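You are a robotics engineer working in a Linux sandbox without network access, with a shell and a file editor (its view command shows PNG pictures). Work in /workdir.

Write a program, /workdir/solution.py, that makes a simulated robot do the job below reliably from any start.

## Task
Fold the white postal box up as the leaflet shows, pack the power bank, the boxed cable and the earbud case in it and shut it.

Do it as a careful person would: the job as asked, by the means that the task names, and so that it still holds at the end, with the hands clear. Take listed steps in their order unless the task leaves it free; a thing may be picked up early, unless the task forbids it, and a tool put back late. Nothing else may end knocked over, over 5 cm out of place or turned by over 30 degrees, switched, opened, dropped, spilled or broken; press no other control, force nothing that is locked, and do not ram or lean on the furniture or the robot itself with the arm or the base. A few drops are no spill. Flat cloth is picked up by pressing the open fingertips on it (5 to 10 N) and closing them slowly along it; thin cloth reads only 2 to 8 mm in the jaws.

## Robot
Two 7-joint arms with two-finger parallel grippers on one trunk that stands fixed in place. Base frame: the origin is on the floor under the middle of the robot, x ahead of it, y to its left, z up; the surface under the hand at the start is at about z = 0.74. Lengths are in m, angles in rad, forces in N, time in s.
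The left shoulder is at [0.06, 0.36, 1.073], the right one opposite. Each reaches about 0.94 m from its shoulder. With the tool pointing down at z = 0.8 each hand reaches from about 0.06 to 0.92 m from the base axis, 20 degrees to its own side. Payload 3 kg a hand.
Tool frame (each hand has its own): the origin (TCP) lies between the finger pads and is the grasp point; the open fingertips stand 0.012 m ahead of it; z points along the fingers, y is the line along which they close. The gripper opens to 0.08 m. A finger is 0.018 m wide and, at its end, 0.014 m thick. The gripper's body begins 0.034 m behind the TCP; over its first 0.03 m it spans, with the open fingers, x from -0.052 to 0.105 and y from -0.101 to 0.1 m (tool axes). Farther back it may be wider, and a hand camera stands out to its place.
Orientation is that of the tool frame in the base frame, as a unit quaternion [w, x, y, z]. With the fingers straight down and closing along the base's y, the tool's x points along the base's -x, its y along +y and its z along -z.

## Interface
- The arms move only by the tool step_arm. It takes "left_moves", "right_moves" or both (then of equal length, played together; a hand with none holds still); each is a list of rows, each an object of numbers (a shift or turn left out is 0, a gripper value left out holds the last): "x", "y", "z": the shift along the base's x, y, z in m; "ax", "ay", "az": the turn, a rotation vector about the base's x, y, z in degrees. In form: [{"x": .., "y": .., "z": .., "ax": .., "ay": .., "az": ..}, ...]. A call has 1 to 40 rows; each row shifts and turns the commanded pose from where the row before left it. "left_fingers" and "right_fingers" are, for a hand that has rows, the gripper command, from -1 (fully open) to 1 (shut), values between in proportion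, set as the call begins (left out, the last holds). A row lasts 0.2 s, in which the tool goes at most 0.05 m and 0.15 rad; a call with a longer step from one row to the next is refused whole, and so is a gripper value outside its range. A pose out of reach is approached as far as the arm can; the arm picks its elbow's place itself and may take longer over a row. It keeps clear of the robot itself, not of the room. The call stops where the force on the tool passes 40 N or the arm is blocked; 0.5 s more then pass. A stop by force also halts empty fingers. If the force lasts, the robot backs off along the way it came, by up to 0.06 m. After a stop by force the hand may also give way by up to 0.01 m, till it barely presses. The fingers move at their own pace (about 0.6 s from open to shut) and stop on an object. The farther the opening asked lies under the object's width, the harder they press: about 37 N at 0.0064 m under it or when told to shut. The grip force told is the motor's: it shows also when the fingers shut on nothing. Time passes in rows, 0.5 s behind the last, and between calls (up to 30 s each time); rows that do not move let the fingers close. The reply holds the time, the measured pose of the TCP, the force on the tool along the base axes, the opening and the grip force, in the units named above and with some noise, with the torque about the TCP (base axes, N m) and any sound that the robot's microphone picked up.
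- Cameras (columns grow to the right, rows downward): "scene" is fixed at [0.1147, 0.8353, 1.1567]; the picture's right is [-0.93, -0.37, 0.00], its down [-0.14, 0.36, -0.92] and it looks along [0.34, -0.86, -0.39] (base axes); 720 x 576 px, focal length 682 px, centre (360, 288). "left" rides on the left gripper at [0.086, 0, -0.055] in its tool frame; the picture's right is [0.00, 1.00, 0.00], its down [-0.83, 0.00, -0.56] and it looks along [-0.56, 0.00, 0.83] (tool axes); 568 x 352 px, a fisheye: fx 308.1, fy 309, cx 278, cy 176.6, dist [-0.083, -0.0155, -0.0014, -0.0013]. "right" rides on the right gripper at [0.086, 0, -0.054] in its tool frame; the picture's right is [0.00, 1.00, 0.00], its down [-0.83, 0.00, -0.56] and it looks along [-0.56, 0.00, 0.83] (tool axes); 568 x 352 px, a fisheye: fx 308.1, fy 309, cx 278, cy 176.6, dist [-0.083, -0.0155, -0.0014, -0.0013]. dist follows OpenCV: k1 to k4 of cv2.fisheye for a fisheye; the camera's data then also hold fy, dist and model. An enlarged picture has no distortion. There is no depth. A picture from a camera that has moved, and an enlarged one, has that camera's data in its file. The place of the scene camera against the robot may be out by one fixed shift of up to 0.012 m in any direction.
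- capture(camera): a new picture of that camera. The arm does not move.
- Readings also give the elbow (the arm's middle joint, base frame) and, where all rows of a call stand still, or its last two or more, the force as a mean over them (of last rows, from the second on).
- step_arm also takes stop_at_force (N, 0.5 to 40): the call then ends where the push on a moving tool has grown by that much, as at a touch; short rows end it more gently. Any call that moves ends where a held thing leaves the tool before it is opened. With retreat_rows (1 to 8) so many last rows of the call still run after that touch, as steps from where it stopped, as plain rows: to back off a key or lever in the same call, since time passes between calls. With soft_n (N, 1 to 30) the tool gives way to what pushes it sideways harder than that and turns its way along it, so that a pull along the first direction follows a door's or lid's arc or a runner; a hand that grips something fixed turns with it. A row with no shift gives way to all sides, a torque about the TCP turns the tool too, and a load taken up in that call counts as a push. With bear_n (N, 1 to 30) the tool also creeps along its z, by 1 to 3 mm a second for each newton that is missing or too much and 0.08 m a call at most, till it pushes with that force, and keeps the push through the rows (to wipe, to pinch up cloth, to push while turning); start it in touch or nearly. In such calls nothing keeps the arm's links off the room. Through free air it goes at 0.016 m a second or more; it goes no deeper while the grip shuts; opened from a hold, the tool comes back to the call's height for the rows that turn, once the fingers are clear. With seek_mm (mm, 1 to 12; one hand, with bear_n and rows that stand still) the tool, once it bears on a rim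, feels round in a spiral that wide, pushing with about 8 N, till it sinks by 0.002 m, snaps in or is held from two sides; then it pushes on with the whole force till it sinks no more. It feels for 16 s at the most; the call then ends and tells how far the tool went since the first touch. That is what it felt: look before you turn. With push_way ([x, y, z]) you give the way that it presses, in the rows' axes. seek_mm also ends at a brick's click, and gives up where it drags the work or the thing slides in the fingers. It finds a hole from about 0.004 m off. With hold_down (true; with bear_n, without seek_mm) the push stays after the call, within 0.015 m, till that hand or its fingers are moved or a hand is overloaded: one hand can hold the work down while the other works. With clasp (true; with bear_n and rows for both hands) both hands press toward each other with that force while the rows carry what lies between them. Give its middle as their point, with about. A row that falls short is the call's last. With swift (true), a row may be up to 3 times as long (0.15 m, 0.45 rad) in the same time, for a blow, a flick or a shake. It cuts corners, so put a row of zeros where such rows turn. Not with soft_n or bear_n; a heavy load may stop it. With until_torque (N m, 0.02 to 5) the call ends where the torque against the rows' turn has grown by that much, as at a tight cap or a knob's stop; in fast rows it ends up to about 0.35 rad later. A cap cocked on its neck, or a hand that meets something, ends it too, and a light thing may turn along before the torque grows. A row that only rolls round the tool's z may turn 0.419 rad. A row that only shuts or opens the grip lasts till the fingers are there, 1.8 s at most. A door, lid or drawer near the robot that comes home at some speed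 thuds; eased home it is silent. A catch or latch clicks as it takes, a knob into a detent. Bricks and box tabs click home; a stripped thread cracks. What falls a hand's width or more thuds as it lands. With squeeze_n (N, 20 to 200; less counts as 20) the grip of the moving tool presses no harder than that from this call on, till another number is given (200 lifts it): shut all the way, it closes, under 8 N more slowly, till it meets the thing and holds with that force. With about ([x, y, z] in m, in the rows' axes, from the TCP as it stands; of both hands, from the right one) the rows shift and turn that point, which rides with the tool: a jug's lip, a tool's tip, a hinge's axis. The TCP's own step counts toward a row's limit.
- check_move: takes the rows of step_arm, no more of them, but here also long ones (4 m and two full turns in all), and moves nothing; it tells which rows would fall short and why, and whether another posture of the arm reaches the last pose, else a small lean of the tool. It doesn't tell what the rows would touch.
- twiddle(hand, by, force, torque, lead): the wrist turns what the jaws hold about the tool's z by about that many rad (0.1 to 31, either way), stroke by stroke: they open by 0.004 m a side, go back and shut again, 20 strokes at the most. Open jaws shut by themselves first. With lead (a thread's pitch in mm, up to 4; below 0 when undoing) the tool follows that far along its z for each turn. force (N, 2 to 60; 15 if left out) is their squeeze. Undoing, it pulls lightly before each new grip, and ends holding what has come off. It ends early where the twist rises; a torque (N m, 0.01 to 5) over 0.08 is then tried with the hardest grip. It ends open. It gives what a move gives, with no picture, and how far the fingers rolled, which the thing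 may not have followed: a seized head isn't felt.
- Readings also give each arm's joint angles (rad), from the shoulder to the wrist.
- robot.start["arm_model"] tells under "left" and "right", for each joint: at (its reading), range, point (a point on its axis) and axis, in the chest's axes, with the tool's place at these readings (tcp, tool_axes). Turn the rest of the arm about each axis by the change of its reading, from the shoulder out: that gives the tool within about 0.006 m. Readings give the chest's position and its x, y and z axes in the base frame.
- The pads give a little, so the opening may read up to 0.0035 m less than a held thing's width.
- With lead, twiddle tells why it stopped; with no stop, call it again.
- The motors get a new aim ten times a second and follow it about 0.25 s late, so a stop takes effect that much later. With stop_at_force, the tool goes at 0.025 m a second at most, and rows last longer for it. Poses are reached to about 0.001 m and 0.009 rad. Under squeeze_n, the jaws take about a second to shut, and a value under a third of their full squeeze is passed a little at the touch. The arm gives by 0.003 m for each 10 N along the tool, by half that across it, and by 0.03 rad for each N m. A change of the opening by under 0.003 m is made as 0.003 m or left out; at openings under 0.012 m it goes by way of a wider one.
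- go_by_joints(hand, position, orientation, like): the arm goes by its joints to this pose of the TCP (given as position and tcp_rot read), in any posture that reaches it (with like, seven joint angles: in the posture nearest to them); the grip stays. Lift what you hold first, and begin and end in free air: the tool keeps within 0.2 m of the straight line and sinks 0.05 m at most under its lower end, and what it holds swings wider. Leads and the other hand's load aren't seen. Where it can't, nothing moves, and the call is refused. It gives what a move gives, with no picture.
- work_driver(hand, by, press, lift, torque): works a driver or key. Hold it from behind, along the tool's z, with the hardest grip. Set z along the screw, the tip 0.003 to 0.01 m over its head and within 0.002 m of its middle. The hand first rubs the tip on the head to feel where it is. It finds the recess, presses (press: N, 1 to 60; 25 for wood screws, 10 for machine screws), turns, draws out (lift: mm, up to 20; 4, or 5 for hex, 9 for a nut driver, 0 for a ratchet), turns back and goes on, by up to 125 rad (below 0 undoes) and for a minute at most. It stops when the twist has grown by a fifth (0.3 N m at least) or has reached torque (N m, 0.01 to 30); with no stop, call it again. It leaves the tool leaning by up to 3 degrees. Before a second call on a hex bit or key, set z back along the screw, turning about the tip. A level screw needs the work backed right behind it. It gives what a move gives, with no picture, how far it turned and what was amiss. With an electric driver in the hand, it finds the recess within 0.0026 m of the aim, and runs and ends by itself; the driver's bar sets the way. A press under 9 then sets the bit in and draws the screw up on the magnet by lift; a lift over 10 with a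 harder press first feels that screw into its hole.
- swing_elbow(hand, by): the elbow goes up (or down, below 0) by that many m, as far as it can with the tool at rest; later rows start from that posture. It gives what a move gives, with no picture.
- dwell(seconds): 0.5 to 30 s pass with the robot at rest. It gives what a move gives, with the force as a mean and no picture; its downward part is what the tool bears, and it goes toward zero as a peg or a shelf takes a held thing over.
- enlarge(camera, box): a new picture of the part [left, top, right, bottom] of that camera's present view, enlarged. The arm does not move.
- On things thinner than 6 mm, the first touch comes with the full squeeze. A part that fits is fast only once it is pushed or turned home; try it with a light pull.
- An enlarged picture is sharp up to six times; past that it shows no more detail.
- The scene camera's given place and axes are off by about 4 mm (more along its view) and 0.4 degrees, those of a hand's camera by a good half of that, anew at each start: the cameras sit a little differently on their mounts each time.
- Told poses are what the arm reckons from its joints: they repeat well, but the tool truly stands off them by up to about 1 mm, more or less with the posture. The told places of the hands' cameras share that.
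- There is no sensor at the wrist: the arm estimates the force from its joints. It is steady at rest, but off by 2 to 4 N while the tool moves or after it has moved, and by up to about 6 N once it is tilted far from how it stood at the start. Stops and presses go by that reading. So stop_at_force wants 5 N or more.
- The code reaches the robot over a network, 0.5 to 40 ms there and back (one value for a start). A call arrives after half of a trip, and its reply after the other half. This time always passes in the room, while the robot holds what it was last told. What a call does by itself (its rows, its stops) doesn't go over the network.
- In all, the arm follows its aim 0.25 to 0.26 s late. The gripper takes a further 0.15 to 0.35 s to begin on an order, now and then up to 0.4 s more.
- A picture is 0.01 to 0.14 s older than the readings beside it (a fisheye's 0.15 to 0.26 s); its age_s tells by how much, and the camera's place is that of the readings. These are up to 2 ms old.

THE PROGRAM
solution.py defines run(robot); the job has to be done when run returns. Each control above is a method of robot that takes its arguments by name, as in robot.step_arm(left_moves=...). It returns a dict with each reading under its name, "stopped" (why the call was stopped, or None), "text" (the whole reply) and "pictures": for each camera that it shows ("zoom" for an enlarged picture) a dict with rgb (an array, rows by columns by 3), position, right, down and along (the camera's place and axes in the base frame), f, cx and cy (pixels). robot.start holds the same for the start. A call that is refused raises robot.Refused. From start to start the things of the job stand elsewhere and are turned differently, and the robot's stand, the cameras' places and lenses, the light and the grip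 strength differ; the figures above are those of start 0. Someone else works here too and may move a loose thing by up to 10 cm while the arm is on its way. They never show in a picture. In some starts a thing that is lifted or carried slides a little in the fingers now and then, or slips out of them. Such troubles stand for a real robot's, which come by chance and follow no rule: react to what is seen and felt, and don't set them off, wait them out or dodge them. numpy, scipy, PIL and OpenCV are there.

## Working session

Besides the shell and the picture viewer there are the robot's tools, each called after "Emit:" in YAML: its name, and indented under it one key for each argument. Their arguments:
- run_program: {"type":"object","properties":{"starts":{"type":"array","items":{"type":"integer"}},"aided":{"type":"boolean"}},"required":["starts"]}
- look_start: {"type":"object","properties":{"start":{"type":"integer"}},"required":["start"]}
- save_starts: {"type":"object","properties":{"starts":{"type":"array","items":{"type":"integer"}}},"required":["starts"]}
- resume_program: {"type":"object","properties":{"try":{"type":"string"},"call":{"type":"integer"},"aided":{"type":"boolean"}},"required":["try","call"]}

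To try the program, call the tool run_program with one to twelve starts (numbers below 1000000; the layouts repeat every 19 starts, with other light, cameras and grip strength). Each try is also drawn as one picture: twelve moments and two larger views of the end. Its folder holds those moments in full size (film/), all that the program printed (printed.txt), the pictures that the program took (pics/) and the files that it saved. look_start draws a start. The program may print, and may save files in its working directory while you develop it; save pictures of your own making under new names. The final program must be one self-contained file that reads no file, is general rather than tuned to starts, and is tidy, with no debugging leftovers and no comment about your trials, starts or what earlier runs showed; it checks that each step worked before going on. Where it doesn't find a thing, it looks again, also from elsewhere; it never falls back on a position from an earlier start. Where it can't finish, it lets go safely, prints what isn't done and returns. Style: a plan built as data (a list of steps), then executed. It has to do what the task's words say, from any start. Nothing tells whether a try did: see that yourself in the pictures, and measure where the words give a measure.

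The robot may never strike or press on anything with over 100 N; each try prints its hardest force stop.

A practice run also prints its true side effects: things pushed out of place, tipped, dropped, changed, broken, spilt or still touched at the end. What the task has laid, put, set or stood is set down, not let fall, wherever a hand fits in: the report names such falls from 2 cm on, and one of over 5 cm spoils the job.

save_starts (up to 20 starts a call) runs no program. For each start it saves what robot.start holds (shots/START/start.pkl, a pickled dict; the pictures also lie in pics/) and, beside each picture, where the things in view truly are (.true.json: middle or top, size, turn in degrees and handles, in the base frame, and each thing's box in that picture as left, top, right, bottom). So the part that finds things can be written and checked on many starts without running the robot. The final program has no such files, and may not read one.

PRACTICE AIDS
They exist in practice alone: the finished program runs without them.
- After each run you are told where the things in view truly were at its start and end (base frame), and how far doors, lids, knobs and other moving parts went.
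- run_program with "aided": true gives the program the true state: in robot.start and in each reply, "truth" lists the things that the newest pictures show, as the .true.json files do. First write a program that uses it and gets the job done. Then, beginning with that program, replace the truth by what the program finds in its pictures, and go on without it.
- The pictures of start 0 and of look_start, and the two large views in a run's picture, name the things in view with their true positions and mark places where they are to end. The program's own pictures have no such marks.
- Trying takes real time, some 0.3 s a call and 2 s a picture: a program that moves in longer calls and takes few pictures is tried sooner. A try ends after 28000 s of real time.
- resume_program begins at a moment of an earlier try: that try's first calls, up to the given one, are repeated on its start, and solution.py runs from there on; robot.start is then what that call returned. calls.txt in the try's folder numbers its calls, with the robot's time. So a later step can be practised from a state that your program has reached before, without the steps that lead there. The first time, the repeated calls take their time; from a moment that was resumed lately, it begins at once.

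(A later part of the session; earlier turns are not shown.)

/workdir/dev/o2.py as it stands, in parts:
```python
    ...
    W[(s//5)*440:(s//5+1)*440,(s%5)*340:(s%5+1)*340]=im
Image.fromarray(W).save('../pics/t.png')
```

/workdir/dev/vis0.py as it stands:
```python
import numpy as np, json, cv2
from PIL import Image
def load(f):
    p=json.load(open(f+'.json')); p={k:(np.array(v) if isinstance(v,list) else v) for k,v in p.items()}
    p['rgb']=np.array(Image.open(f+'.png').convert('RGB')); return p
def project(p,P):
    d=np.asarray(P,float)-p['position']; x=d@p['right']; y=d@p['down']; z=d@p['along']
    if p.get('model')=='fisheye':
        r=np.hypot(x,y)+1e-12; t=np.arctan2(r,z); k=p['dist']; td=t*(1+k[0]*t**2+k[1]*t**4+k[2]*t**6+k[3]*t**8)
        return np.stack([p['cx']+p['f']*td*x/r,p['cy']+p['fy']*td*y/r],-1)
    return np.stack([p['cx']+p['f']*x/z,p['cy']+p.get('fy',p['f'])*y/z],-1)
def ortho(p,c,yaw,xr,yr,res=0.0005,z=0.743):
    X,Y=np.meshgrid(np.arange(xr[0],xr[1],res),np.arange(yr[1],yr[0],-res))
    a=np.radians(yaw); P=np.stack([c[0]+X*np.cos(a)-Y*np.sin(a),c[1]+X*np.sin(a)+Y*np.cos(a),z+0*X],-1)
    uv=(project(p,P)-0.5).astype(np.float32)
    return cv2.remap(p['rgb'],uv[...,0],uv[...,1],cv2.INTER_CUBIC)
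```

Emit:
run_program:
  starts: [19,20,21,22,23,24,25,26,27,28]
  aided: true

```text
start 19: the program ran to its end; ended at 2 s after 3 calls; force stops 0; side effects: none; picture: runs/071_start19/film.png
truly, at the start (base frame, m): white postal box middle [0.406, -0.054, 0.741], turned -5.0 degrees; power bank middle [0.386, 0.402, 0.75], turned 32.0 degrees; white postal box inside top [0.406, -0.052, 0.743], turned -5.0 degrees; boxed cable middle [0.396, -0.313, 0.75], turned -123.0 degrees; earbud case middle [0.538, -0.275, 0.75], turned 25.0 degrees; white postal box right lid wing middle [0.536, 0.133, 0.741], turned to 0.0 degrees (shut 90.0, open 0.0); box leaflet middle [0.745, 0.115, 0.873], turned -83.0 degrees; white postal box lid middle [0.422, 0.139, 0.741], turned to 0.0 degrees (shut 90.0, open 0.0); white postal box right back ear middle [0.538, 0.035, 0.741], turned to 0.0 degrees (shut 90.0, open 0.0); white postal box lid flap middle [0.429, 0.228, 0.741], turned to 0.0 degrees (shut 90.0, open 0.0); white postal box back wall middle [0.414, 0.045, 0.741], turned to -0.0 degrees (shut 90.0, open 0.0); white postal box right front ear middle [0.522, -0.165, 0.741], turned to -0.0 degrees (shut 90.0, open 0.0); white postal box inner wall middle [0.394, -0.204, 0.741], turned to 0.0 degrees (shut 90.0, open 0.0); white postal box wall top middle [0.396, -0.178, 0.741], turned to -0.0 degrees (shut 90.0, open 0.0); white postal box right side middle [0.53, -0.064, 0.741], turned to 0.0 degrees (shut 90.0, open 0.0); white postal box left lid wing middle [0.309, 0.151, 0.741], turned to 0.0 degrees (shut 90.0, open 0.0)
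truly, at the end (base frame, m): white postal box middle [0.406, -0.054, 0.741], turned -5.0 degrees; power bank middle [0.386, 0.402, 0.75], turned 32.0 degrees; white postal box inside top [0.406, -0.052, 0.743], turned -5.0 degrees; boxed cable middle [0.396, -0.313, 0.75], turned -123.0 degrees; earbud case middle [0.538, -0.275, 0.75], turned 25.0 degrees; white postal box inner wall middle [0.394, -0.204, 0.741], turned to 0.0 degrees (shut 90.0, open 0.0); white postal box wall top middle [0.396, -0.178, 0.741], turned to -0.0 degrees (shut 90.0, open 0.0); white postal box lid flap middle [0.429, 0.228, 0.741], turned to 0.0 degrees (shut 90.0, open 0.0); white postal box front wall middle [0.398, -0.153, 0.741], turned to -0.0 degrees (shut 90.0, open 0.0); white postal box lid middle [0.422, 0.139, 0.741], turned to 0.0 degrees (shut 90.0, open 0.0); white postal box right front ear middle [0.522, -0.165, 0.741], turned to -0.0 degrees (shut 90.0, open 0.0); white postal box left lid wing middle [0.309, 0.151, 0.741], turned to 0.0 degrees (shut 90.0, open 0.0); white postal box right lid wing middle [0.536, 0.133, 0.741], turned to 0.0 degrees (shut 90.0, open 0.0); white postal box left front ear middle [0.274, -0.145, 0.741], turned to -0.0 degrees (shut 90.0, open 0.0); white postal box back wall middle [0.414, 0.045, 0.741], turned to -0.0 degrees (shut 90.0, open 0.0); white postal box right side middle [0.53, -0.064, 0.741], turned to 0.0 degrees (shut 90.0, open 0.0)
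truly, parts that move: white postal box right lid wing turns from 90 (shut) to 0 (open) degrees: 0 at the start, 0 to 0 on the way, 0 at the end; white postal box lid turns from 90 (shut) to 0 (open) degrees: 0 at the start, 0 to 0 on the way, 0 at the end; white postal box right back ear turns from 90 (shut) to 0 (open) degrees: 0 at the start, 0 to 0 on the way, 0 at the end; white postal box lid flap turns from 90 (shut) to 0 (open) degrees: 0 at the start, 0 to 0 on the way, 0 at the end; white postal box back wall turns from 90 (shut) to 0 (open) degrees: -0 at the start, -0 to -0 on the way, -0 at the end; white postal box right front ear turns from 90 (shut) to 0 (open) degrees: -0 at the start, -0 to -0 on the way, -0 at the end; white postal box inner wall turns from 90 (shut) to 0 (open) degrees: 0 at the start, 0 to 0 on the way, 0 at the end; white postal box wall top turns from 90 (shut) to 0 (open) degrees: -0 at the start, -0 to -0 on the way, -0 at the end

start 20: the program ran to its end; ended at 3 s after 3 calls; force stops 0; side effects: none; picture: runs/071_start20/film.png
truly, at the start (base frame, m): white postal box middle [0.493, 0.02, 0.741], turned -6.0 degrees; power bank middle [0.368, 0.373, 0.75], turned -45.0 degrees; white postal box inside top [0.493, 0.021, 0.743], turned -6.0 degrees; boxed cable middle [0.436, -0.239, 0.75], turned -109.0 degrees; earbud case middle [0.62, -0.185, 0.75], turned 48.0 degrees; white postal box right front ear middle [0.605, -0.095, 0.741], turned to -0.0 degrees (shut 90.0, open 0.0); white postal box right lid wing middle [0.628, 0.202, 0.741], turned to 0.0 degrees (shut 90.0, open 0.0); white postal box inner wall middle [0.476, -0.13, 0.741], turned to 0.0 degrees (shut 90.0, open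 0.0); box leaflet middle [0.815, 0.132, 0.873], turned -88.0 degrees; white postal box wall top middle [0.479, -0.105, 0.741], turned to -0.0 degrees (shut 90.0, open 0.0); white postal box front wall middle [0.482, -0.079, 0.741], turned to -0.0 degrees (shut 90.0, open 0.0); white postal box lid middle [0.514, 0.212, 0.741], turned to 0.0 degrees (shut 90.0, open 0.0); white postal box lid flap middle [0.524, 0.301, 0.741], turned to 0.0 degrees (shut 90.0, open 0.0); white postal box right back ear middle [0.627, 0.104, 0.741], turned to 0.0 degrees (shut 90.0, open 0.0); white postal box right side middle [0.616, 0.006, 0.741], turned to 0.0 degrees (shut 90.0, open 0.0); white postal box back wall middle [0.504, 0.118, 0.741], turned to -0.0 degrees (shut 90.0, open 0.0)
truly, at the end (base frame, m): white postal box middle [0.493, 0.02, 0.741], turned -6.0 degrees; power bank middle [0.368, 0.373, 0.75], turned -45.0 degrees; white postal box inside top [0.493, 0.021, 0.743], turned -6.0 degrees; boxed cable middle [0.436, -0.239, 0.75], turned -109.0 degrees; earbud case middle [0.62, -0.185, 0.75], turned 48.0 degrees; white postal box left lid wing middle [0.401, 0.227, 0.741], turned to 0.0 degrees (shut 90.0, open 0.0); white postal box left back ear middle [0.381, 0.131, 0.741], turned to 0.0 degrees (shut 90.0, open 0.0); white postal box inner wall middle [0.476, -0.13, 0.741], turned to 0.0 degrees (shut 90.0, open 0.0); white postal box lid middle [0.514, 0.212, 0.741], turned to 0.0 degrees (shut 90.0, open 0.0); white postal box wall top middle [0.479, -0.105, 0.741], turned to -0.0 degrees (shut 90.0, open 0.0); white postal box back wall middle [0.504, 0.118, 0.741], turned to -0.0 degrees (shut 90.0, open 0.0); white postal box front wall middle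 [0.482, -0.079, 0.741], turned to -0.0 degrees (shut 90.0, open 0.0); white postal box left front ear middle [0.358, -0.068, 0.741], turned to -0.0 degrees (shut 90.0, open 0.0); white postal box lid flap middle [0.524, 0.301, 0.741], turned to 0.0 degrees (shut 90.0, open 0.0); white postal box left side middle [0.369, 0.033, 0.741], turned to 0.0 degrees (shut 90.0, open 0.0)
truly, parts that move: white postal box right front ear turns from 90 (shut) to 0 (open) degrees: -0 at the start, -0 to -0 on the way, -0 at the end; white postal box right lid wing turns from 90 (shut) to 0 (open) degrees: 0 at the start, 0 to 0 on the way, 0 at the end; white postal box inner wall turns from 90 (shut) to 0 (open) degrees: 0 at the start, 0 to 0 on the way, 0 at the end; white postal box wall top turns from 90 (shut) to 0 (open) degrees: -0 at the start, -0 to -0 on the way, -0 at the end; white postal box front wall turns from 90 (shut) to 0 (open) degrees: -0 at the start, -0 to -0 on the way, -0 at the end; white postal box lid turns from 90 (shut) to 0 (open) degrees: 0 at the start, 0 to 0 on the way, 0 at the end; white postal box lid flap turns from 90 (shut) to 0 (open) degrees: 0 at the start, 0 to 0 on the way, 0 at the end; white postal box right back ear turns from 90 (shut) to 0 (open) degrees: 0 at the start, 0 to 0 on the way, 0 at the end

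start 21: the program ran to its end; ended at 2 s after 3 calls; force stops 0; side effects: none; picture: runs/071_start21/film.png
truly, at the start (base frame, m): white postal box middle [0.521, -0.053, 0.741], turned 4.0 degrees; power bank middle [0.603, 0.345, 0.75], turned 82.0 degrees; white postal box inside top [0.521, -0.051, 0.743], turned 4.0 degrees; boxed cable middle [0.55, -0.329, 0.75], turned 144.0 degrees; earbud case middle [0.416, -0.316, 0.75], turned 2.0 degrees; box leaflet middle [0.806, 0.161, 0.873], turned -96.0 degrees; white postal box right lid wing middle [0.62, 0.152, 0.741], turned to 0.0 degrees (shut 90.0, open 0.0); white postal box right back ear middle [0.637, 0.055, 0.741], turned to 0.0 degrees (shut 90.0, open 0.0); white postal box lid middle [0.507, 0.14, 0.741], turned to 0.0 degrees (shut 90.0, open 0.0); white postal box back wall middle [0.514, 0.046, 0.741], turned to -0.0 degrees (shut 90.0, open 0.0); white postal box right side middle [0.645, -0.043, 0.741], turned to 0.0 degrees (shut 90.0, open 0.0); white postal box lid flap middle [0.5, 0.229, 0.741], turned to 0.0 degrees (shut 90.0, open 0.0); white postal box inner wall middle [0.533, -0.203, 0.741], turned to 0.0 degrees (shut 90.0, open 0.0); white postal box wall top middle [0.531, -0.177, 0.741], turned to -0.0 degrees (shut 90.0, open 0.0); white postal box left front ear middle [0.406, -0.163, 0.741], turned to -0.0 degrees (shut 90.0, open 0.0); white postal box front wall middle [0.529, -0.152, 0.741], turned to -0.0 degrees (shut 90.0, open 0.0)
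truly, at the end (base frame, m): white postal box middle [0.521, -0.053, 0.741], turned 4.0 degrees; power bank middle [0.603, 0.345, 0.75], turned 82.0 degrees; white postal box inside top [0.521, -0.051, 0.743], turned 4.0 degrees; boxed cable middle [0.55, -0.329, 0.75], turned 144.0 degrees; earbud case middle [0.416, -0.316, 0.75], turned 2.0 degrees; white postal box left front ear middle [0.406, -0.163, 0.741], turned to -0.0 degrees (shut 90.0, open 0.0); white postal box left lid wing middle [0.393, 0.134, 0.741], turned to 0.0 degrees (shut 90.0, open 0.0); white postal box lid flap middle [0.5, 0.229, 0.741], turned to 0.0 degrees (shut 90.0, open 0.0); white postal box lid middle [0.507, 0.14, 0.741], turned to 0.0 degrees (shut 90.0, open 0.0); white postal box inner wall middle [0.533, -0.203, 0.741], turned to 0.0 degrees (shut 90.0, open 0.0); white postal box wall top middle [0.531, -0.177, 0.741], turned to -0.0 degrees (shut 90.0, open 0.0); white postal box front wall middle [0.529, -0.152, 0.741], turned to -0.0 degrees (shut 90.0, open 0.0); white postal box left side middle [0.398, -0.062, 0.741], turned to 0.0 degrees (shut 90.0, open 0.0); white postal box left back ear middle [0.39, 0.036, 0.741], turned to 0.0 degrees (shut 90.0, open 0.0); white postal box back wall middle [0.514, 0.046, 0.741], turned to -0.0 degrees (shut 90.0, open 0.0)
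truly, parts that move: white postal box right lid wing turns from 90 (shut) to 0 (open) degrees: 0 at the start, 0 to 0 on the way, 0 at the end; white postal box right back ear turns from 90 (shut) to 0 (open) degrees: 0 at the start, 0 to 0 on the way, 0 at the end; white postal box lid turns from 90 (shut) to 0 (open) degrees: 0 at the start, 0 to 0 on the way, 0 at the end; white postal box back wall turns from 90 (shut) to 0 (open) degrees: -0 at the start, -0 to -0 on the way, -0 at the end; white postal box right side turns from 90 (shut) to 0 (open) degrees: 0 at the start, 0 to 0 on the way, 0 at the end; white postal box lid flap turns from 90 (shut) to 0 (open) degrees: 0 at the start, 0 to 0 on the way, 0 at the end; white postal box inner wall turns from 90 (shut) to 0 (open) degrees: 0 at the start, 0 to 0 on the way, 0 at the end; white postal box wall top turns from 90 (shut) to 0 (open) degrees: -0 at the start, -0 to -0 on the way, -0 at the end

start 22: the program ran to its end; ended at 3 s after 3 calls; force stops 0; side effects: none; picture: runs/071_start22/film.png
truly, at the start (base frame, m): white postal box middle [0.712, 0.056, 0.741], turned 6.0 degrees; power bank middle [0.613, 0.446, 0.75], turned -58.0 degrees; white postal box inside top [0.712, 0.058, 0.743], turned 6.0 degrees; boxed cable middle [0.597, -0.212, 0.75], turned -9.0 degrees; earbud case middle [0.697, -0.446, 0.75], turned 52.0 degrees; white postal box left lid wing middle [0.578, 0.239, 0.741], turned to 0.0 degrees (shut 90.0, open 0.0); white postal box lid middle [0.691, 0.248, 0.741], turned to 0.0 degrees (shut 90.0, open 0.0); white postal box back wall middle [0.701, 0.155, 0.741], turned to -0.0 degrees (shut 90.0, open 0.0); white postal box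 left back ear middle [0.578, 0.141, 0.741], turned to 0.0 degrees (shut 90.0, open 0.0); white postal box lid flap middle [0.682, 0.337, 0.741], turned to 0.0 degrees (shut 90.0, open 0.0); white postal box right lid wing middle [0.805, 0.263, 0.741], turned to 0.0 degrees (shut 90.0, open 0.0); white postal box left front ear middle [0.6, -0.059, 0.741], turned to -0.0 degrees (shut 90.0, open 0.0); white postal box left side middle [0.589, 0.043, 0.741], turned to 0.0 degrees (shut 90.0, open 0.0); white postal box right back ear middle [0.825, 0.167, 0.741], turned to 0.0 degrees (shut 90.0, open 0.0); white postal box inner wall middle [0.728, -0.094, 0.741], turned to 0.0 degrees (shut 90.0, open 0.0); white postal box wall top middle [0.725, -0.069, 0.741], turned to -0.0 degrees (shut 90.0, open 0.0)
truly, at the end (base frame, m): white postal box middle [0.712, 0.056, 0.741], turned 6.0 degrees; power bank middle [0.613, 0.446, 0.75], turned -58.0 degrees; white postal box inside top [0.712, 0.058, 0.743], turned 6.0 degrees; boxed cable middle [0.597, -0.212, 0.75], turned -9.0 degrees; earbud case middle [0.697, -0.446, 0.75], turned 52.0 degrees; white postal box left lid wing middle [0.578, 0.239, 0.741], turned to 0.0 degrees (shut 90.0, open 0.0); white postal box left back ear middle [0.578, 0.141, 0.741], turned to 0.0 degrees (shut 90.0, open 0.0)
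truly, parts that move: white postal box left lid wing turns from 90 (shut) to 0 (open) degrees: 0 at the start, 0 to 0 on the way, 0 at the end; white postal box lid turns from 90 (shut) to 0 (open) degrees: 0 at the start, 0 to 0 on the way, 0 at the end; white postal box back wall turns from 90 (shut) to 0 (open) degrees: -0 at the start, -0 to -0 on the way, -0 at the end; white postal box left back ear turns from 90 (shut) to 0 (open) degrees: 0 at the start, 0 to 0 on the way, 0 at the end; white postal box lid flap turns from 90 (shut) to 0 (open) degrees: 0 at the start, 0 to 0 on the way, 0 at the end; white postal box right lid wing turns from 90 (shut) to 0 (open) degrees: 0 at the start, 0 to 0 on the way, 0 at the end; white postal box left front ear turns from 90 (shut) to 0 (open) degrees: -0 at the start, -0 to -0 on the way, -0 at the end; white postal box left side turns from 90 (shut) to 0 (open) degrees: 0 at the start, 0 to 0 on the way, 0 at the end

start 23: the program ran to its end; ended at 2 s after 3 calls; force stops 0; side effects: none; picture: runs/071_start23/film.png
truly, at the start (base frame, m): white postal box middle [0.508, -0.058, 0.741], turned -4.0 degrees; power bank middle [0.319, 0.298, 0.75], turned -126.0 degrees; white postal box inside top [0.508, -0.056, 0.743], turned -4.0 degrees; boxed cable middle [0.41, -0.375, 0.75], turned 168.0 degrees; earbud case middle [0.602, -0.356, 0.75], turned 168.0 degrees; white postal box back wall middle [0.514, 0.041, 0.741], turned to -0.0 degrees (shut 90.0, open 0.0); white postal box inner wall middle [0.498, -0.208, 0.741], turned to 0.0 degrees (shut 90.0, open 0.0); white postal box left back ear middle [0.391, 0.048, 0.741], turned to 0.0 degrees (shut 90.0, open 0.0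); white postal box lid middle [0.52, 0.135, 0.741], turned to 0.0 degrees (shut 90.0, open 0.0); white postal box wall top middle [0.5, -0.183, 0.741], turned to -0.0 degrees (shut 90.0, open 0.0); white postal box left lid wing middle [0.407, 0.145, 0.741], turned to 0.0 degrees (shut 90.0, open 0.0); white postal box left side middle [0.384, -0.05, 0.741], turned to 0.0 degrees (shut 90.0, open 0.0); white postal box front wall middle [0.502, -0.157, 0.741], turned to -0.0 degrees (shut 90.0, open 0.0); white postal box left front ear middle [0.378, -0.152, 0.741], turned to -0.0 degrees (shut 90.0, open 0.0); white postal box right back ear middle [0.638, 0.032, 0.741], turned to 0.0 degrees (shut 90.0, open 0.0); white postal box right lid wing middle [0.634, 0.13, 0.741], turned to 0.0 degrees (shut 90.0, open 0.0)
truly, at the end (base frame, m): white postal box middle [0.508, -0.058, 0.741], turned -4.0 degrees; power bank middle [0.319, 0.298, 0.75], turned -126.0 degrees; white postal box inside top [0.508, -0.056, 0.743], turned -4.0 degrees; boxed cable middle [0.41, -0.375, 0.75], turned 168.0 degrees; earbud case middle [0.602, -0.356, 0.75], turned 168.0 degrees; white postal box left lid wing middle [0.407, 0.145, 0.741], turned to 0.0 degrees (shut 90.0, open 0.0); white postal box left front ear middle [0.378, -0.152, 0.741], turned to -0.0 degrees (shut 90.0, open 0.0); white postal box inner wall middle [0.498, -0.208, 0.741], turned to 0.0 degrees (shut 90.0, open 0.0); white postal box wall top middle [0.5, -0.183, 0.741], turned to -0.0 degrees (shut 90.0, open 0.0); white postal box front wall middle [0.502, -0.157, 0.741], turned to -0.0 degrees (shut 90.0, open 0.0); white postal box lid flap middle [0.526, 0.224, 0.741], turned to 0.0 degrees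 (shut 90.0, open 0.0); white postal box lid middle [0.52, 0.135, 0.741], turned to 0.0 degrees (shut 90.0, open 0.0); white postal box left back ear middle [0.391, 0.048, 0.741], turned to 0.0 degrees (shut 90.0, open 0.0); white postal box left side middle [0.384, -0.05, 0.741], turned to 0.0 degrees (shut 90.0, open 0.0); white postal box back wall middle [0.514, 0.041, 0.741], turned to -0.0 degrees (shut 90.0, open 0.0)
truly, parts that move: white postal box back wall turns from 90 (shut) to 0 (open) degrees: -0 at the start, -0 to -0 on the way, -0 at the end; white postal box inner wall turns from 90 (shut) to 0 (open) degrees: 0 at the start, 0 to 0 on the way, 0 at the end; white postal box left back ear turns from 90 (shut) to 0 (open) degrees: 0 at the start, 0 to 0 on the way, 0 at the end; white postal box lid turns from 90 (shut) to 0 (open) degrees: 0 at the start, 0 to 0 on the way, 0 at the end; white postal box wall top turns from 90 (shut) to 0 (open) degrees: -0 at the start, -0 to -0 on the way, -0 at the end; white postal box left lid wing turns from 90 (shut) to 0 (open) degrees: 0 at the start, 0 to 0 on the way, 0 at the end; white postal box left side turns from 90 (shut) to 0 (open) degrees: 0 at the start, 0 to 0 on the way, 0 at the end; white postal box front wall turns from 90 (shut) to 0 (open) degrees: -0 at the start, -0 to -0 on the way, -0 at the end

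start 24: the program ran to its end; ended at 3 s after 3 calls; force stops 0; side effects: none; picture: runs/071_start24/film.png
truly, at the start (base frame, m): white postal box middle [0.451, 0.046, 0.741], turned 2.0 degrees; power bank middle [0.5, 0.49, 0.75], turned 94.0 degrees; white postal box inside top [0.451, 0.047, 0.743], turned 2.0 degrees; boxed cable middle [0.575, -0.237, 0.75], turned 54.0 degrees; earbud case middle [0.457, -0.36, 0.75], turned -166.0 degrees; white postal box right back ear middle [0.572, 0.149, 0.741], turned to 0.0 degrees (shut 90.0, open 0.0); white postal box right lid wing middle [0.558, 0.246, 0.741], turned to 0.0 degrees (shut 90.0, open 0.0); white postal box inner wall middle [0.457, -0.105, 0.741], turned to 0.0 degrees (shut 90.0, open 0.0); white postal box wall top middle [0.456, -0.079, 0.741], turned to -0.0 degrees (shut 90.0, open 0.0); box leaflet middle [0.844, 0.251, 0.873], turned -95.0 degrees; white postal box right side middle [0.575, 0.05, 0.741], turned to 0.0 degrees (shut 90.0, open 0.0); white postal box front wall middle [0.455, -0.054, 0.741], turned to -0.0 degrees (shut 90.0, open 0.0); white postal box lid middle [0.444, 0.239, 0.741], turned to 0.0 degrees (shut 90.0, open 0.0); white postal box back wall middle [0.448, 0.145, 0.741], turned to -0.0 degrees (shut 90.0, open 0.0); white postal box right front ear middle [0.579, -0.052, 0.741], turned to -0.0 degrees (shut 90.0, open 0.0); white postal box lid flap middle [0.441, 0.328, 0.741], turned to 0.0 degrees (shut 90.0, open 0.0)
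truly, at the end (base frame, m): white postal box middle [0.451, 0.046, 0.741], turned 2.0 degrees; power bank middle [0.5, 0.49, 0.75], turned 94.0 degrees; white postal box inside top [0.451, 0.047, 0.743], turned 2.0 degrees; boxed cable middle [0.575, -0.237, 0.75], turned 54.0 degrees; earbud case middle [0.457, -0.36, 0.75], turned -166.0 degrees; white postal box lid middle [0.444, 0.239, 0.741], turned to 0.0 degrees (shut 90.0, open 0.0); white postal box back wall middle [0.448, 0.145, 0.741], turned to -0.0 degrees (shut 90.0, open 0.0); white postal box left lid wing middle [0.33, 0.238, 0.741], turned to 0.0 degrees (shut 90.0, open 0.0); white postal box inner wall middle [0.457, -0.105, 0.741], turned to 0.0 degrees (shut 90.0, open 0.0); white postal box left back ear middle [0.324, 0.14, 0.741], turned to 0.0 degrees (shut 90.0, open 0.0); white postal box wall top middle [0.456, -0.079, 0.741], turned to -0.0 degrees (shut 90.0, open 0.0); white postal box lid flap middle [0.441, 0.328, 0.741], turned to 0.0 degrees (shut 90.0, open 0.0); white postal box right lid wing middle [0.558, 0.246, 0.741], turned to 0.0 degrees (shut 90.0, open 0.0); white postal box front wall middle [0.455, -0.054, 0.741], turned to -0.0 degrees (shut 90.0, open 0.0); white postal box left front ear middle [0.331, -0.06, 0.741], turned to -0.0 degrees (shut 90.0, open 0.0); white postal box right back ear middle [0.572, 0.149, 0.741], turned to 0.0 degrees (shut 90.0, open 0.0)
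truly, parts that move: white postal box right back ear turns from 90 (shut) to 0 (open) degrees: 0 at the start, 0 to 0 on the way, 0 at the end; white postal box right lid wing turns from 90 (shut) to 0 (open) degrees: 0 at the start, 0 to 0 on the way, 0 at the end; white postal box inner wall turns from 90 (shut) to 0 (open) degrees: 0 at the start, 0 to 0 on the way, 0 at the end; white postal box wall top turns from 90 (shut) to 0 (open) degrees: -0 at the start, -0 to -0 on the way, -0 at the end; white postal box right side turns from 90 (shut) to 0 (open) degrees: 0 at the start, 0 to 0 on the way, 0 at the end; white postal box front wall turns from 90 (shut) to 0 (open) degrees: -0 at the start, -0 to -0 on the way, -0 at the end; white postal box lid turns from 90 (shut) to 0 (open) degrees: 0 at the start, 0 to 0 on the way, 0 at the end; white postal box back wall turns from 90 (shut) to 0 (open) degrees: -0 at the start, -0 to -0 on the way, -0 at the end

start 25: the program ran to its end; ended at 2 s after 3 calls; force stops 0; side effects: none; picture: runs/071_start25/film.png
truly, at the start (base frame, m): white postal box middle [0.443, 0.075, 0.741], turned -156.0 degrees; power bank middle [0.431, 0.498, 0.75], turned 36.0 degrees; white postal box inside top [0.444, 0.073, 0.743], turned -156.0 degrees; boxed cable middle [0.379, -0.307, 0.75], turned -146.0 degrees; earbud case middle [0.526, -0.322, 0.75], turned -118.0 degrees; white postal box left front ear middle [0.516, 0.218, 0.741], turned to -0.0 degrees (shut 90.0, open 0.0); white postal box lid flap middle [0.557, -0.184, 0.741], turned to 0.0 degrees (shut 90.0, open 0.0); white postal box left side middle [0.557, 0.124, 0.741], turned to 0.0 degrees (shut 90.0, open 0.0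); white postal box front wall middle [0.404, 0.165, 0.741], turned to -0.0 degrees (shut 90.0, open 0.0); white postal box wall top middle [0.393, 0.189, 0.741], turned to -0.0 degrees (shut 90.0, open 0.0); white postal box inner wall middle [0.383, 0.212, 0.741], turned to 0.0 degrees (shut 90.0, open 0.0); box leaflet middle [0.774, 0.058, 0.873], turned -90.0 degrees; white postal box lid middle [0.521, -0.102, 0.741], turned to 0.0 degrees (shut 90.0, open 0.0); white postal box left back ear middle [0.597, 0.034, 0.741], turned to 0.0 degrees (shut 90.0, open 0.0); white postal box right lid wing middle [0.418, -0.151, 0.741], turned to 0.0 degrees (shut 90.0, open 0.0); white postal box left lid wing middle [0.627, -0.059, 0.741], turned to 0.0 degrees (shut 90.0, open 0.0)
truly, at the end (base frame, m): white postal box middle [0.443, 0.075, 0.741], turned -156.0 degrees; power bank middle [0.431, 0.498, 0.75], turned 36.0 degrees; white postal box inside top [0.444, 0.073, 0.743], turned -156.0 degrees; boxed cable middle [0.379, -0.307, 0.75], turned -146.0 degrees; earbud case middle [0.526, -0.322, 0.75], turned -118.0 degrees; white postal box wall top middle [0.393, 0.189, 0.741], turned to -0.0 degrees (shut 90.0, open 0.0); white postal box inner wall middle [0.383, 0.212, 0.741], turned to 0.0 degrees (shut 90.0, open 0.0); white postal box front wall middle [0.404, 0.165, 0.741], turned to -0.0 degrees (shut 90.0, open 0.0); white postal box right lid wing middle [0.418, -0.151, 0.741], turned to 0.0 degrees (shut 90.0, open 0.0); white postal box left front ear middle [0.516, 0.218, 0.741], turned to -0.0 degrees (shut 90.0, open 0.0); white postal box right back ear middle [0.37, -0.066, 0.741], turned to 0.0 degrees (shut 90.0, open 0.0); white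 postal box lid flap middle [0.557, -0.184, 0.741], turned to 0.0 degrees (shut 90.0, open 0.0); white postal box lid middle [0.521, -0.102, 0.741], turned to 0.0 degrees (shut 90.0, open 0.0); white postal box right front ear middle [0.289, 0.118, 0.741], turned to -0.0 degrees (shut 90.0, open 0.0); white postal box left side middle [0.557, 0.124, 0.741], turned to 0.0 degrees (shut 90.0, open 0.0); white postal box right side middle [0.33, 0.025, 0.741], turned to 0.0 degrees (shut 90.0, open 0.0)
truly, parts that move: white postal box left front ear turns from 90 (shut) to 0 (open) degrees: -0 at the start, -0 to -0 on the way, -0 at the end; white postal box lid flap turns from 90 (shut) to 0 (open) degrees: 0 at the start, 0 to 0 on the way, 0 at the end; white postal box left side turns from 90 (shut) to 0 (open) degrees: 0 at the start, 0 to 0 on the way, 0 at the end; white postal box front wall turns from 90 (shut) to 0 (open) degrees: -0 at the start, -0 to -0 on the way, -0 at the end; white postal box wall top turns from 90 (shut) to 0 (open) degrees: -0 at the start, -0 to -0 on the way, -0 at the end; white postal box inner wall turns from 90 (shut) to 0 (open) degrees: 0 at the start, 0 to 0 on the way, 0 at the end; white postal box lid turns from 90 (shut) to 0 (open) degrees: 0 at the start, 0 to 0 on the way, 0 at the end; white postal box left back ear turns from 90 (shut) to 0 (open) degrees: 0 at the start, 0 to 0 on the way, 0 at the end

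start 26: the program ran to its end; ended at 3 s after 3 calls; force stops 0; side effects: none; picture: runs/071_start26/film.png
truly, at the start (base frame, m): white postal box middle [0.511, 0.1, 0.741], turned 178.0 degrees; power bank middle [0.564, 0.424, 0.75], turned -126.0 degrees; white postal box inside top [0.511, 0.098, 0.743], turned 178.0 degrees; boxed cable middle [0.449, -0.3, 0.75], turned -57.0 degrees; earbud case middle [0.679, -0.266, 0.75], turned -43.0 degrees; white postal box lid flap middle [0.501, -0.183, 0.741], turned to 0.0 degrees (shut 90.0, open 0.0); white postal box front wall middle [0.515, 0.199, 0.741], turned to -0.0 degrees (shut 90.0, open 0.0); white postal box wall top middle [0.516, 0.225, 0.741], turned to -0.0 degrees (shut 90.0, open 0.0); white postal box inner wall middle [0.516, 0.25, 0.741], turned to 0.0 degrees (shut 90.0, open 0.0); white postal box left lid wing middle [0.618, -0.101, 0.741], turned to 0.0 degrees (shut 90.0, open 0.0); white postal box lid middle [0.504, -0.094, 0.741], turned to 0.0 degrees (shut 90.0, open 0.0); white postal box left front ear middle [0.639, 0.197, 0.741], turned to -0.0 degrees (shut 90.0, open 0.0); white postal box right front ear middle [0.391, 0.206, 0.741], turned to -0.0 degrees (shut 90.0, open 0.0); white postal box left side middle [0.635, 0.095, 0.741], turned to 0.0 degrees (shut 90.0, open 0.0); white postal box right side middle [0.387, 0.104, 0.741], turned to 0.0 degrees (shut 90.0, open 0.0); white postal box right lid wing middle [0.39, -0.092, 0.741], turned to 0.0 degrees (shut 90.0, open 0.0)
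truly, at the end (base frame, m): white postal box middle [0.511, 0.1, 0.741], turned 178.0 degrees; power bank middle [0.564, 0.424, 0.75], turned -126.0 degrees; white postal box inside top [0.511, 0.098, 0.743], turned 178.0 degrees; boxed cable middle [0.449, -0.3, 0.75], turned -57.0 degrees; earbud case middle [0.679, -0.266, 0.75], turned -43.0 degrees; white postal box right front ear middle [0.391, 0.206, 0.741], turned to -0.0 degrees (shut 90.0, open 0.0); white postal box lid flap middle [0.501, -0.183, 0.741], turned to 0.0 degrees (shut 90.0, open 0.0); white postal box right side middle [0.387, 0.104, 0.741], turned to 0.0 degrees (shut 90.0, open 0.0); white postal box front wall middle [0.515, 0.199, 0.741], turned to -0.0 degrees (shut 90.0, open 0.0); white postal box wall top middle [0.516, 0.225, 0.741], turned to -0.0 degrees (shut 90.0, open 0.0); white postal box right lid wing middle [0.39, -0.092, 0.741], turned to 0.0 degrees (shut 90.0, open 0.0); white postal box inner wall middle [0.516, 0.25, 0.741], turned to 0.0 degrees (shut 90.0, open 0.0); white postal box lid middle [0.504, -0.094, 0.741], turned to 0.0 degrees (shut 90.0, open 0.0); white postal box right back ear middle [0.384, 0.006, 0.741], turned to 0.0 degrees (shut 90.0, open 0.0)
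truly, parts that move: white postal box lid flap turns from 90 (shut) to 0 (open) degrees: 0 at the start, 0 to 0 on the way, 0 at the end; white postal box front wall turns from 90 (shut) to 0 (open) degrees: -0 at the start, -0 to -0 on the way, -0 at the end; white postal box wall top turns from 90 (shut) to 0 (open) degrees: -0 at the start, -0 to -0 on the way, -0 at the end; white postal box inner wall turns from 90 (shut) to 0 (open) degrees: 0 at the start, 0 to 0 on the way, 0 at the end; white postal box left lid wing turns from 90 (shut) to 0 (open) degrees: 0 at the start, 0 to 0 on the way, 0 at the end; white postal box lid turns from 90 (shut) to 0 (open) degrees: 0 at the start, 0 to 0 on the way, 0 at the end; white postal box left front ear turns from 90 (shut) to 0 (open) degrees: -0 at the start, -0 to -0 on the way, -0 at the end; white postal box right front ear turns from 90 (shut) to 0 (open) degrees: -0 at the start, -0 to -0 on the way, -0 at the end

start 27: the program ran to its end; ended at 3 s after 3 calls; force stops 0; side effects: none; picture: runs/071_start27/film.png
truly, at the start (base frame, m): white postal box middle [0.392, -0.18, 0.741], turned 4.0 degrees; power bank middle [0.452, 0.261, 0.75], turned 130.0 degrees; white postal box inside top [0.392, -0.178, 0.743], turned 4.0 degrees; boxed cable middle [0.56, -0.39, 0.75], turned -164.0 degrees; earbud case middle [0.295, -0.456, 0.75], turned 16.0 degrees; white postal box inner wall middle [0.402, -0.33, 0.741], turned to 0.0 degrees (shut 90.0, open 0.0); white postal box wall top middle [0.4, -0.304, 0.741], turned to -0.0 degrees (shut 90.0, open 0.0); box leaflet middle [0.769, -0.101, 0.873], turned -84.0 degrees; white postal box right front ear middle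 [0.523, -0.272, 0.741], turned to -0.0 degrees (shut 90.0, open 0.0); white postal box front wall middle [0.399, -0.279, 0.741], turned to -0.0 degrees (shut 90.0, open 0.0); white postal box left front ear middle [0.275, -0.29, 0.741], turned to -0.0 degrees (shut 90.0, open 0.0); white postal box right lid wing middle [0.492, 0.024, 0.741], turned to 0.0 degrees (shut 90.0, open 0.0); white postal box right side middle [0.516, -0.171, 0.741], turned to 0.0 degrees (shut 90.0, open 0.0); white postal box right back ear middle [0.508, -0.073, 0.741], turned to 0.0 degrees (shut 90.0, open 0.0); white postal box left side middle [0.268, -0.188, 0.741], turned to 0.0 degrees (shut 90.0, open 0.0); white postal box lid middle [0.378, 0.013, 0.741], turned to 0.0 degrees (shut 90.0, open 0.0)
truly, at the end (base frame, m): white postal box middle [0.392, -0.18, 0.741], turned 4.0 degrees; power bank middle [0.452, 0.261, 0.75], turned 130.0 degrees; white postal box inside top [0.392, -0.178, 0.743], turned 4.0 degrees; boxed cable middle [0.56, -0.39, 0.75], turned -164.0 degrees; earbud case middle [0.295, -0.456, 0.75], turned 16.0 degrees; white postal box front wall middle [0.399, -0.279, 0.741], turned to -0.0 degrees (shut 90.0, open 0.0); white postal box wall top middle [0.4, -0.304, 0.741], turned to -0.0 degrees (shut 90.0, open 0.0); white postal box lid flap middle [0.372, 0.103, 0.741], turned to 0.0 degrees (shut 90.0, open 0.0); white postal box right side middle [0.516, -0.171, 0.741], turned to 0.0 degrees (shut 90.0, open 0.0); white postal box back wall middle [0.385, -0.081, 0.741], turned to -0.0 degrees (shut 90.0, open 0.0); white postal box inner wall middle [0.402, -0.33, 0.741], turned to 0.0 degrees (shut 90.0, open 0.0); white postal box right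 front ear middle [0.523, -0.272, 0.741], turned to -0.0 degrees (shut 90.0, open 0.0); white postal box left side middle [0.268, -0.188, 0.741], turned to 0.0 degrees (shut 90.0, open 0.0); white postal box right back ear middle [0.508, -0.073, 0.741], turned to 0.0 degrees (shut 90.0, open 0.0); white postal box left front ear middle [0.275, -0.29, 0.741], turned to -0.0 degrees (shut 90.0, open 0.0); white postal box left back ear middle [0.261, -0.09, 0.741], turned to 0.0 degrees (shut 90.0, open 0.0)
truly, parts that move: white postal box inner wall turns from 90 (shut) to 0 (open) degrees: 0 at the start, 0 to 0 on the way, 0 at the end; white postal box wall top turns from 90 (shut) to 0 (open) degrees: -0 at the start, -0 to -0 on the way, -0 at the end; white postal box right front ear turns from 90 (shut) to 0 (open) degrees: -0 at the start, -0 to -0 on the way, -0 at the end; white postal box front wall turns from 90 (shut) to 0 (open) degrees: -0 at the start, -0 to -0 on the way, -0 at the end; white postal box left front ear turns from 90 (shut) to 0 (open) degrees: -0 at the start, -0 to -0 on the way, -0 at the end; white postal box right lid wing turns from 90 (shut) to 0 (open) degrees: 0 at the start, 0 to 0 on the way, 0 at the end; white postal box right side turns from 90 (shut) to 0 (open) degrees: 0 at the start, 0 to 0 on the way, 0 at the end; white postal box right back ear turns from 90 (shut) to 0 (open) degrees: 0 at the start, 0 to 0 on the way, 0 at the end

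start 28: the program ran to its end; ended at 3 s after 3 calls; force stops 0; side effects: none; picture: runs/071_start28/film.png
truly, at the start (base frame, m): white postal box middle [0.372, 0.027, 0.741], turned -6.0 degrees; power bank middle [0.45, 0.487, 0.75], turned 154.0 degrees; white postal box inside top [0.372, 0.029, 0.743], turned -6.0 degrees; boxed cable middle [0.369, -0.253, 0.75], turned 57.0 degrees; earbud case middle [0.249, -0.221, 0.75], turned -21.0 degrees; white postal box right front ear middle [0.484, -0.088, 0.741], turned to -0.0 degrees (shut 90.0, open 0.0); white postal box inner wall middle [0.355, -0.122, 0.741], turned to 0.0 degrees (shut 90.0, open 0.0); white postal box wall top middle [0.358, -0.097, 0.741], turned to -0.0 degrees (shut 90.0, open 0.0); white postal box front wall middle [0.361, -0.071, 0.741], turned to -0.0 degrees (shut 90.0, open 0.0); box leaflet middle [0.663, 0.137, 0.873], turned -91.0 degrees; white postal box right side middle [0.495, 0.013, 0.741], turned to 0.0 degrees (shut 90.0, open 0.0); white postal box right lid wing middle [0.507, 0.209, 0.741], turned to 0.0 degrees (shut 90.0, open 0.0); white postal box left front ear middle [0.237, -0.06, 0.741], turned to -0.0 degrees (shut 90.0, open 0.0); white postal box lid flap middle [0.404, 0.308, 0.741], turned to 0.0 degrees (shut 90.0, open 0.0); white postal box lid middle [0.394, 0.219, 0.741], turned to 0.0 degrees (shut 90.0, open 0.0); white postal box right back ear middle [0.506, 0.111, 0.741], turned to 0.0 degrees (shut 90.0, open 0.0)
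truly, at the end (base frame, m): white postal box middle [0.372, 0.027, 0.741], turned -6.0 degrees; power bank middle [0.45, 0.487, 0.75], turned 154.0 degrees; white postal box inside top [0.372, 0.029, 0.743], turned -6.0 degrees; boxed cable middle [0.369, -0.253, 0.75], turned 57.0 degrees; earbud case middle [0.249, -0.221, 0.75], turned -21.0 degrees; white postal box lid middle [0.394, 0.219, 0.741], turned to 0.0 degrees (shut 90.0, open 0.0); box leaflet middle [0.663, 0.137, 0.873], turned -91.0 degrees; white postal box back wall middle [0.383, 0.126, 0.741], turned to -0.0 degrees (shut 90.0, open 0.0); white postal box right lid wing middle [0.507, 0.209, 0.741], turned to 0.0 degrees (shut 90.0, open 0.0); white postal box inner wall middle [0.355, -0.122, 0.741], turned to 0.0 degrees (shut 90.0, open 0.0); white postal box lid flap middle [0.404, 0.308, 0.741], turned to 0.0 degrees (shut 90.0, open 0.0); white postal box wall top middle [0.358, -0.097, 0.741], turned to -0.0 degrees (shut 90.0, open 0.0); white postal box right back ear middle [0.506, 0.111, 0.741], turned to 0.0 degrees (shut 90.0, open 0.0); white postal box right front ear middle [0.484, -0.088, 0.741], turned to -0.0 degrees (shut 90.0, open 0.0); white postal box left lid wing middle [0.281, 0.235, 0.741], turned to 0.0 degrees (shut 90.0, open 0.0); white postal box front wall middle [0.361, -0.071, 0.741], turned to -0.0 degrees (shut 90.0, open 0.0)
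truly, parts that move: white postal box right front ear turns from 90 (shut) to 0 (open) degrees: -0 at the start, -0 to -0 on the way, -0 at the end; white postal box inner wall turns from 90 (shut) to 0 (open) degrees: 0 at the start, 0 to 0 on the way, 0 at the end; white postal box wall top turns from 90 (shut) to 0 (open) degrees: -0 at the start, -0 to -0 on the way, -0 at the end; white postal box front wall turns from 90 (shut) to 0 (open) degrees: -0 at the start, -0 to -0 on the way, -0 at the end; white postal box right side turns from 90 (shut) to 0 (open) degrees: 0 at the start, 0 to 0 on the way, 0 at the end; white postal box right lid wing turns from 90 (shut) to 0 (open) degrees: 0 at the start, 0 to 0 on the way, 0 at the end; white postal box left front ear turns from 90 (shut) to 0 (open) degrees: -0 at the start, -0 to -0 on the way, -0 at the end; white postal box lid flap turns from 90 (shut) to 0 (open) degrees: 0 at the start, 0 to 0 on the way, 0 at the end
```

```bash
cd /workdir && cat > dev/v1.py <<'E'
import sys; sys.path.insert(0,'dev')
from vis0 import *; import glob
ims=[]
for s in range(19,29):
    d=f'runs/071_start{s}/pics/'
    L=load(glob.glob(d+'*_left.png')[-1][:-4]); R=load(glob.glob(d+'*_right.png')[-1][:-4])
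    o=[ortho(p,(0,0),-90,(-.8,.8),(.1,1.0),0.003) for p in (L,R)]
    m=o[0].copy(); m[:,m.shape[1]//2:]=o[1][:,m.shape[1]//2:]
    cv2.putText(m,str(s),(5,20),0,0.7,(255,0,0),2); ims.append(m)
ims+= [cv2.resize(p['rgb'],ims[0].shape[1::-1]) for p in (L,R)]
Image.fromarray(np.vstack([np.hstack(ims[i:i+3]) for i in range(0,12,3)])).save('pics/t.png')
E
ls runs/071_start19/pics; python3 dev/v1.py
```

```text
000_left.json
000_left.png
000_right.json
000_right.png
000_scene.json
000_scene.png
002_left.json
002_left.png
003_right.json
003_right.png
```

View /workdir/pics/t.png

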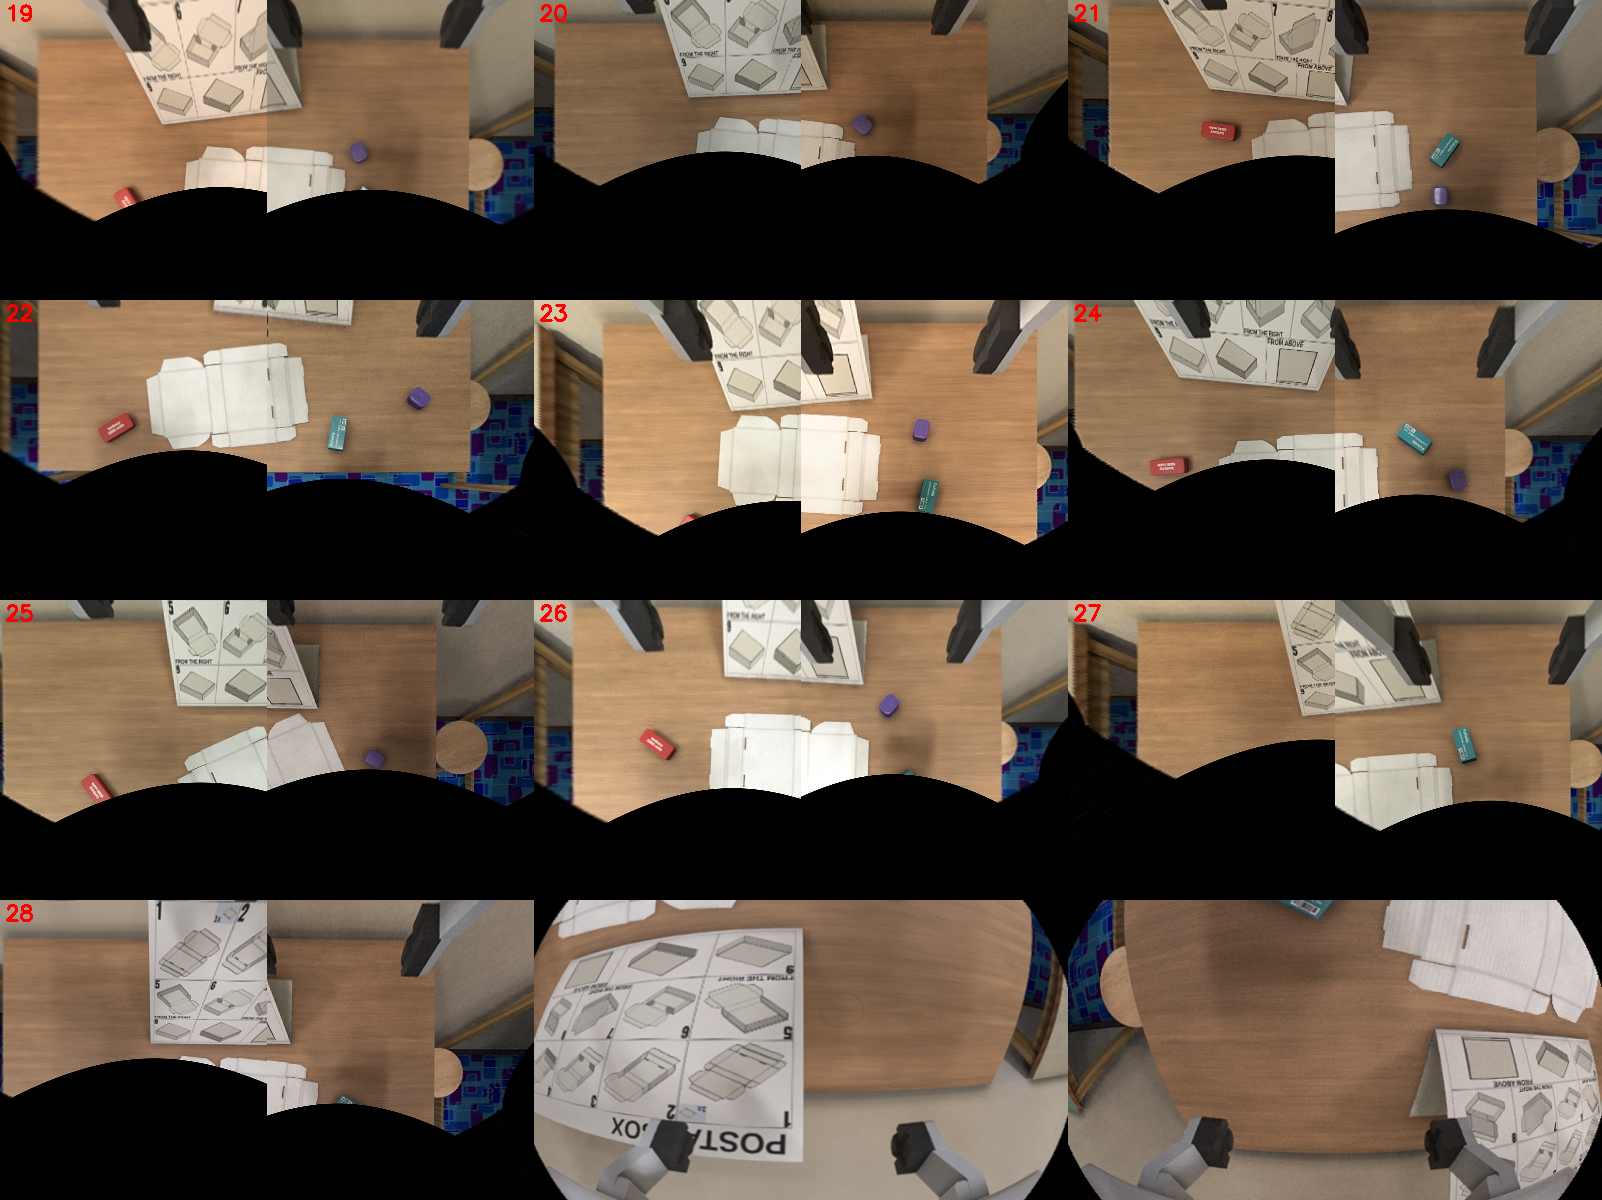

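```bash
cd /workdir && cat runs/071_start28/calls.txt | cut -c1-300; cat runs/071_start28/pics/002_left.json; echo; cat runs/071_start28/pics/000_left.json; cat runs/071_start28/printed.txt; tail -12 solution.py
```

```text
1 2.6 s step_arm
2 2.6 s capture
3 2.6 s capture
{"position": [0.3551, 0.2002, 1.2234], "right": [0.0019, 1.0, 0.0017], "down": [0.9771, -0.0022, 0.2129], "along": [0.2129, 0.0013, -0.9771], "f": 308.1, "cx": 278.0, "cy": 176.6, "fy": 309.0, "dist": [-0.083, -0.0155, -0.0014, -0.0013], "model": "fisheye", "age_s": 0.212}
{"position": [0.5229, 0.3393, 1.1258], "right": [-0.0014, 1.0, 0.0015], "down": [0.8259, 0.0003, 0.5639], "along": [0.5639, 0.002, -0.8259], "f": 308.1, "cx": 278.0, "cy": 176.6, "fy": 309.0, "dist": [-0.083, -0.0155, -0.0014, -0.0013], "model": "fisheye", "age_s": 0.221}        tilt = turn("y", lean[0]) @ turn("x", -lean[1])
        place = np.asarray(point, float) - tilt @ [*part, -TIP]
        return self.world(place), self.axes @ tilt @ turn("z", yaw) @ DOWN @ np.diag([1, self.mirror, 1])

import json
def run(robot):
    a=Arms(robot); w=Frame(0,0,0); T={}
    a.move({h:[(a.aim[h][0]*[1,1,0]+[0,0,1.1],a.aim[h][1]),w.pose((410,y,390),0,(22,0))] for h,y in zip(HANDS,(200,-200))},rest=2)
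    for c in HANDS:
        r=robot.capture(camera=c)
        for t in r['truth']: T[t['name']]=t
    json.dump(T,open('truth.json','w'))
```

```bash
cd /workdir && sed -i "s/glob.glob(\([^)]*\))\[-1\]/sorted(glob.glob(\1))[-1]/g" dev/v1.py && python3 dev/v1.py
```

```text
(no output)
```

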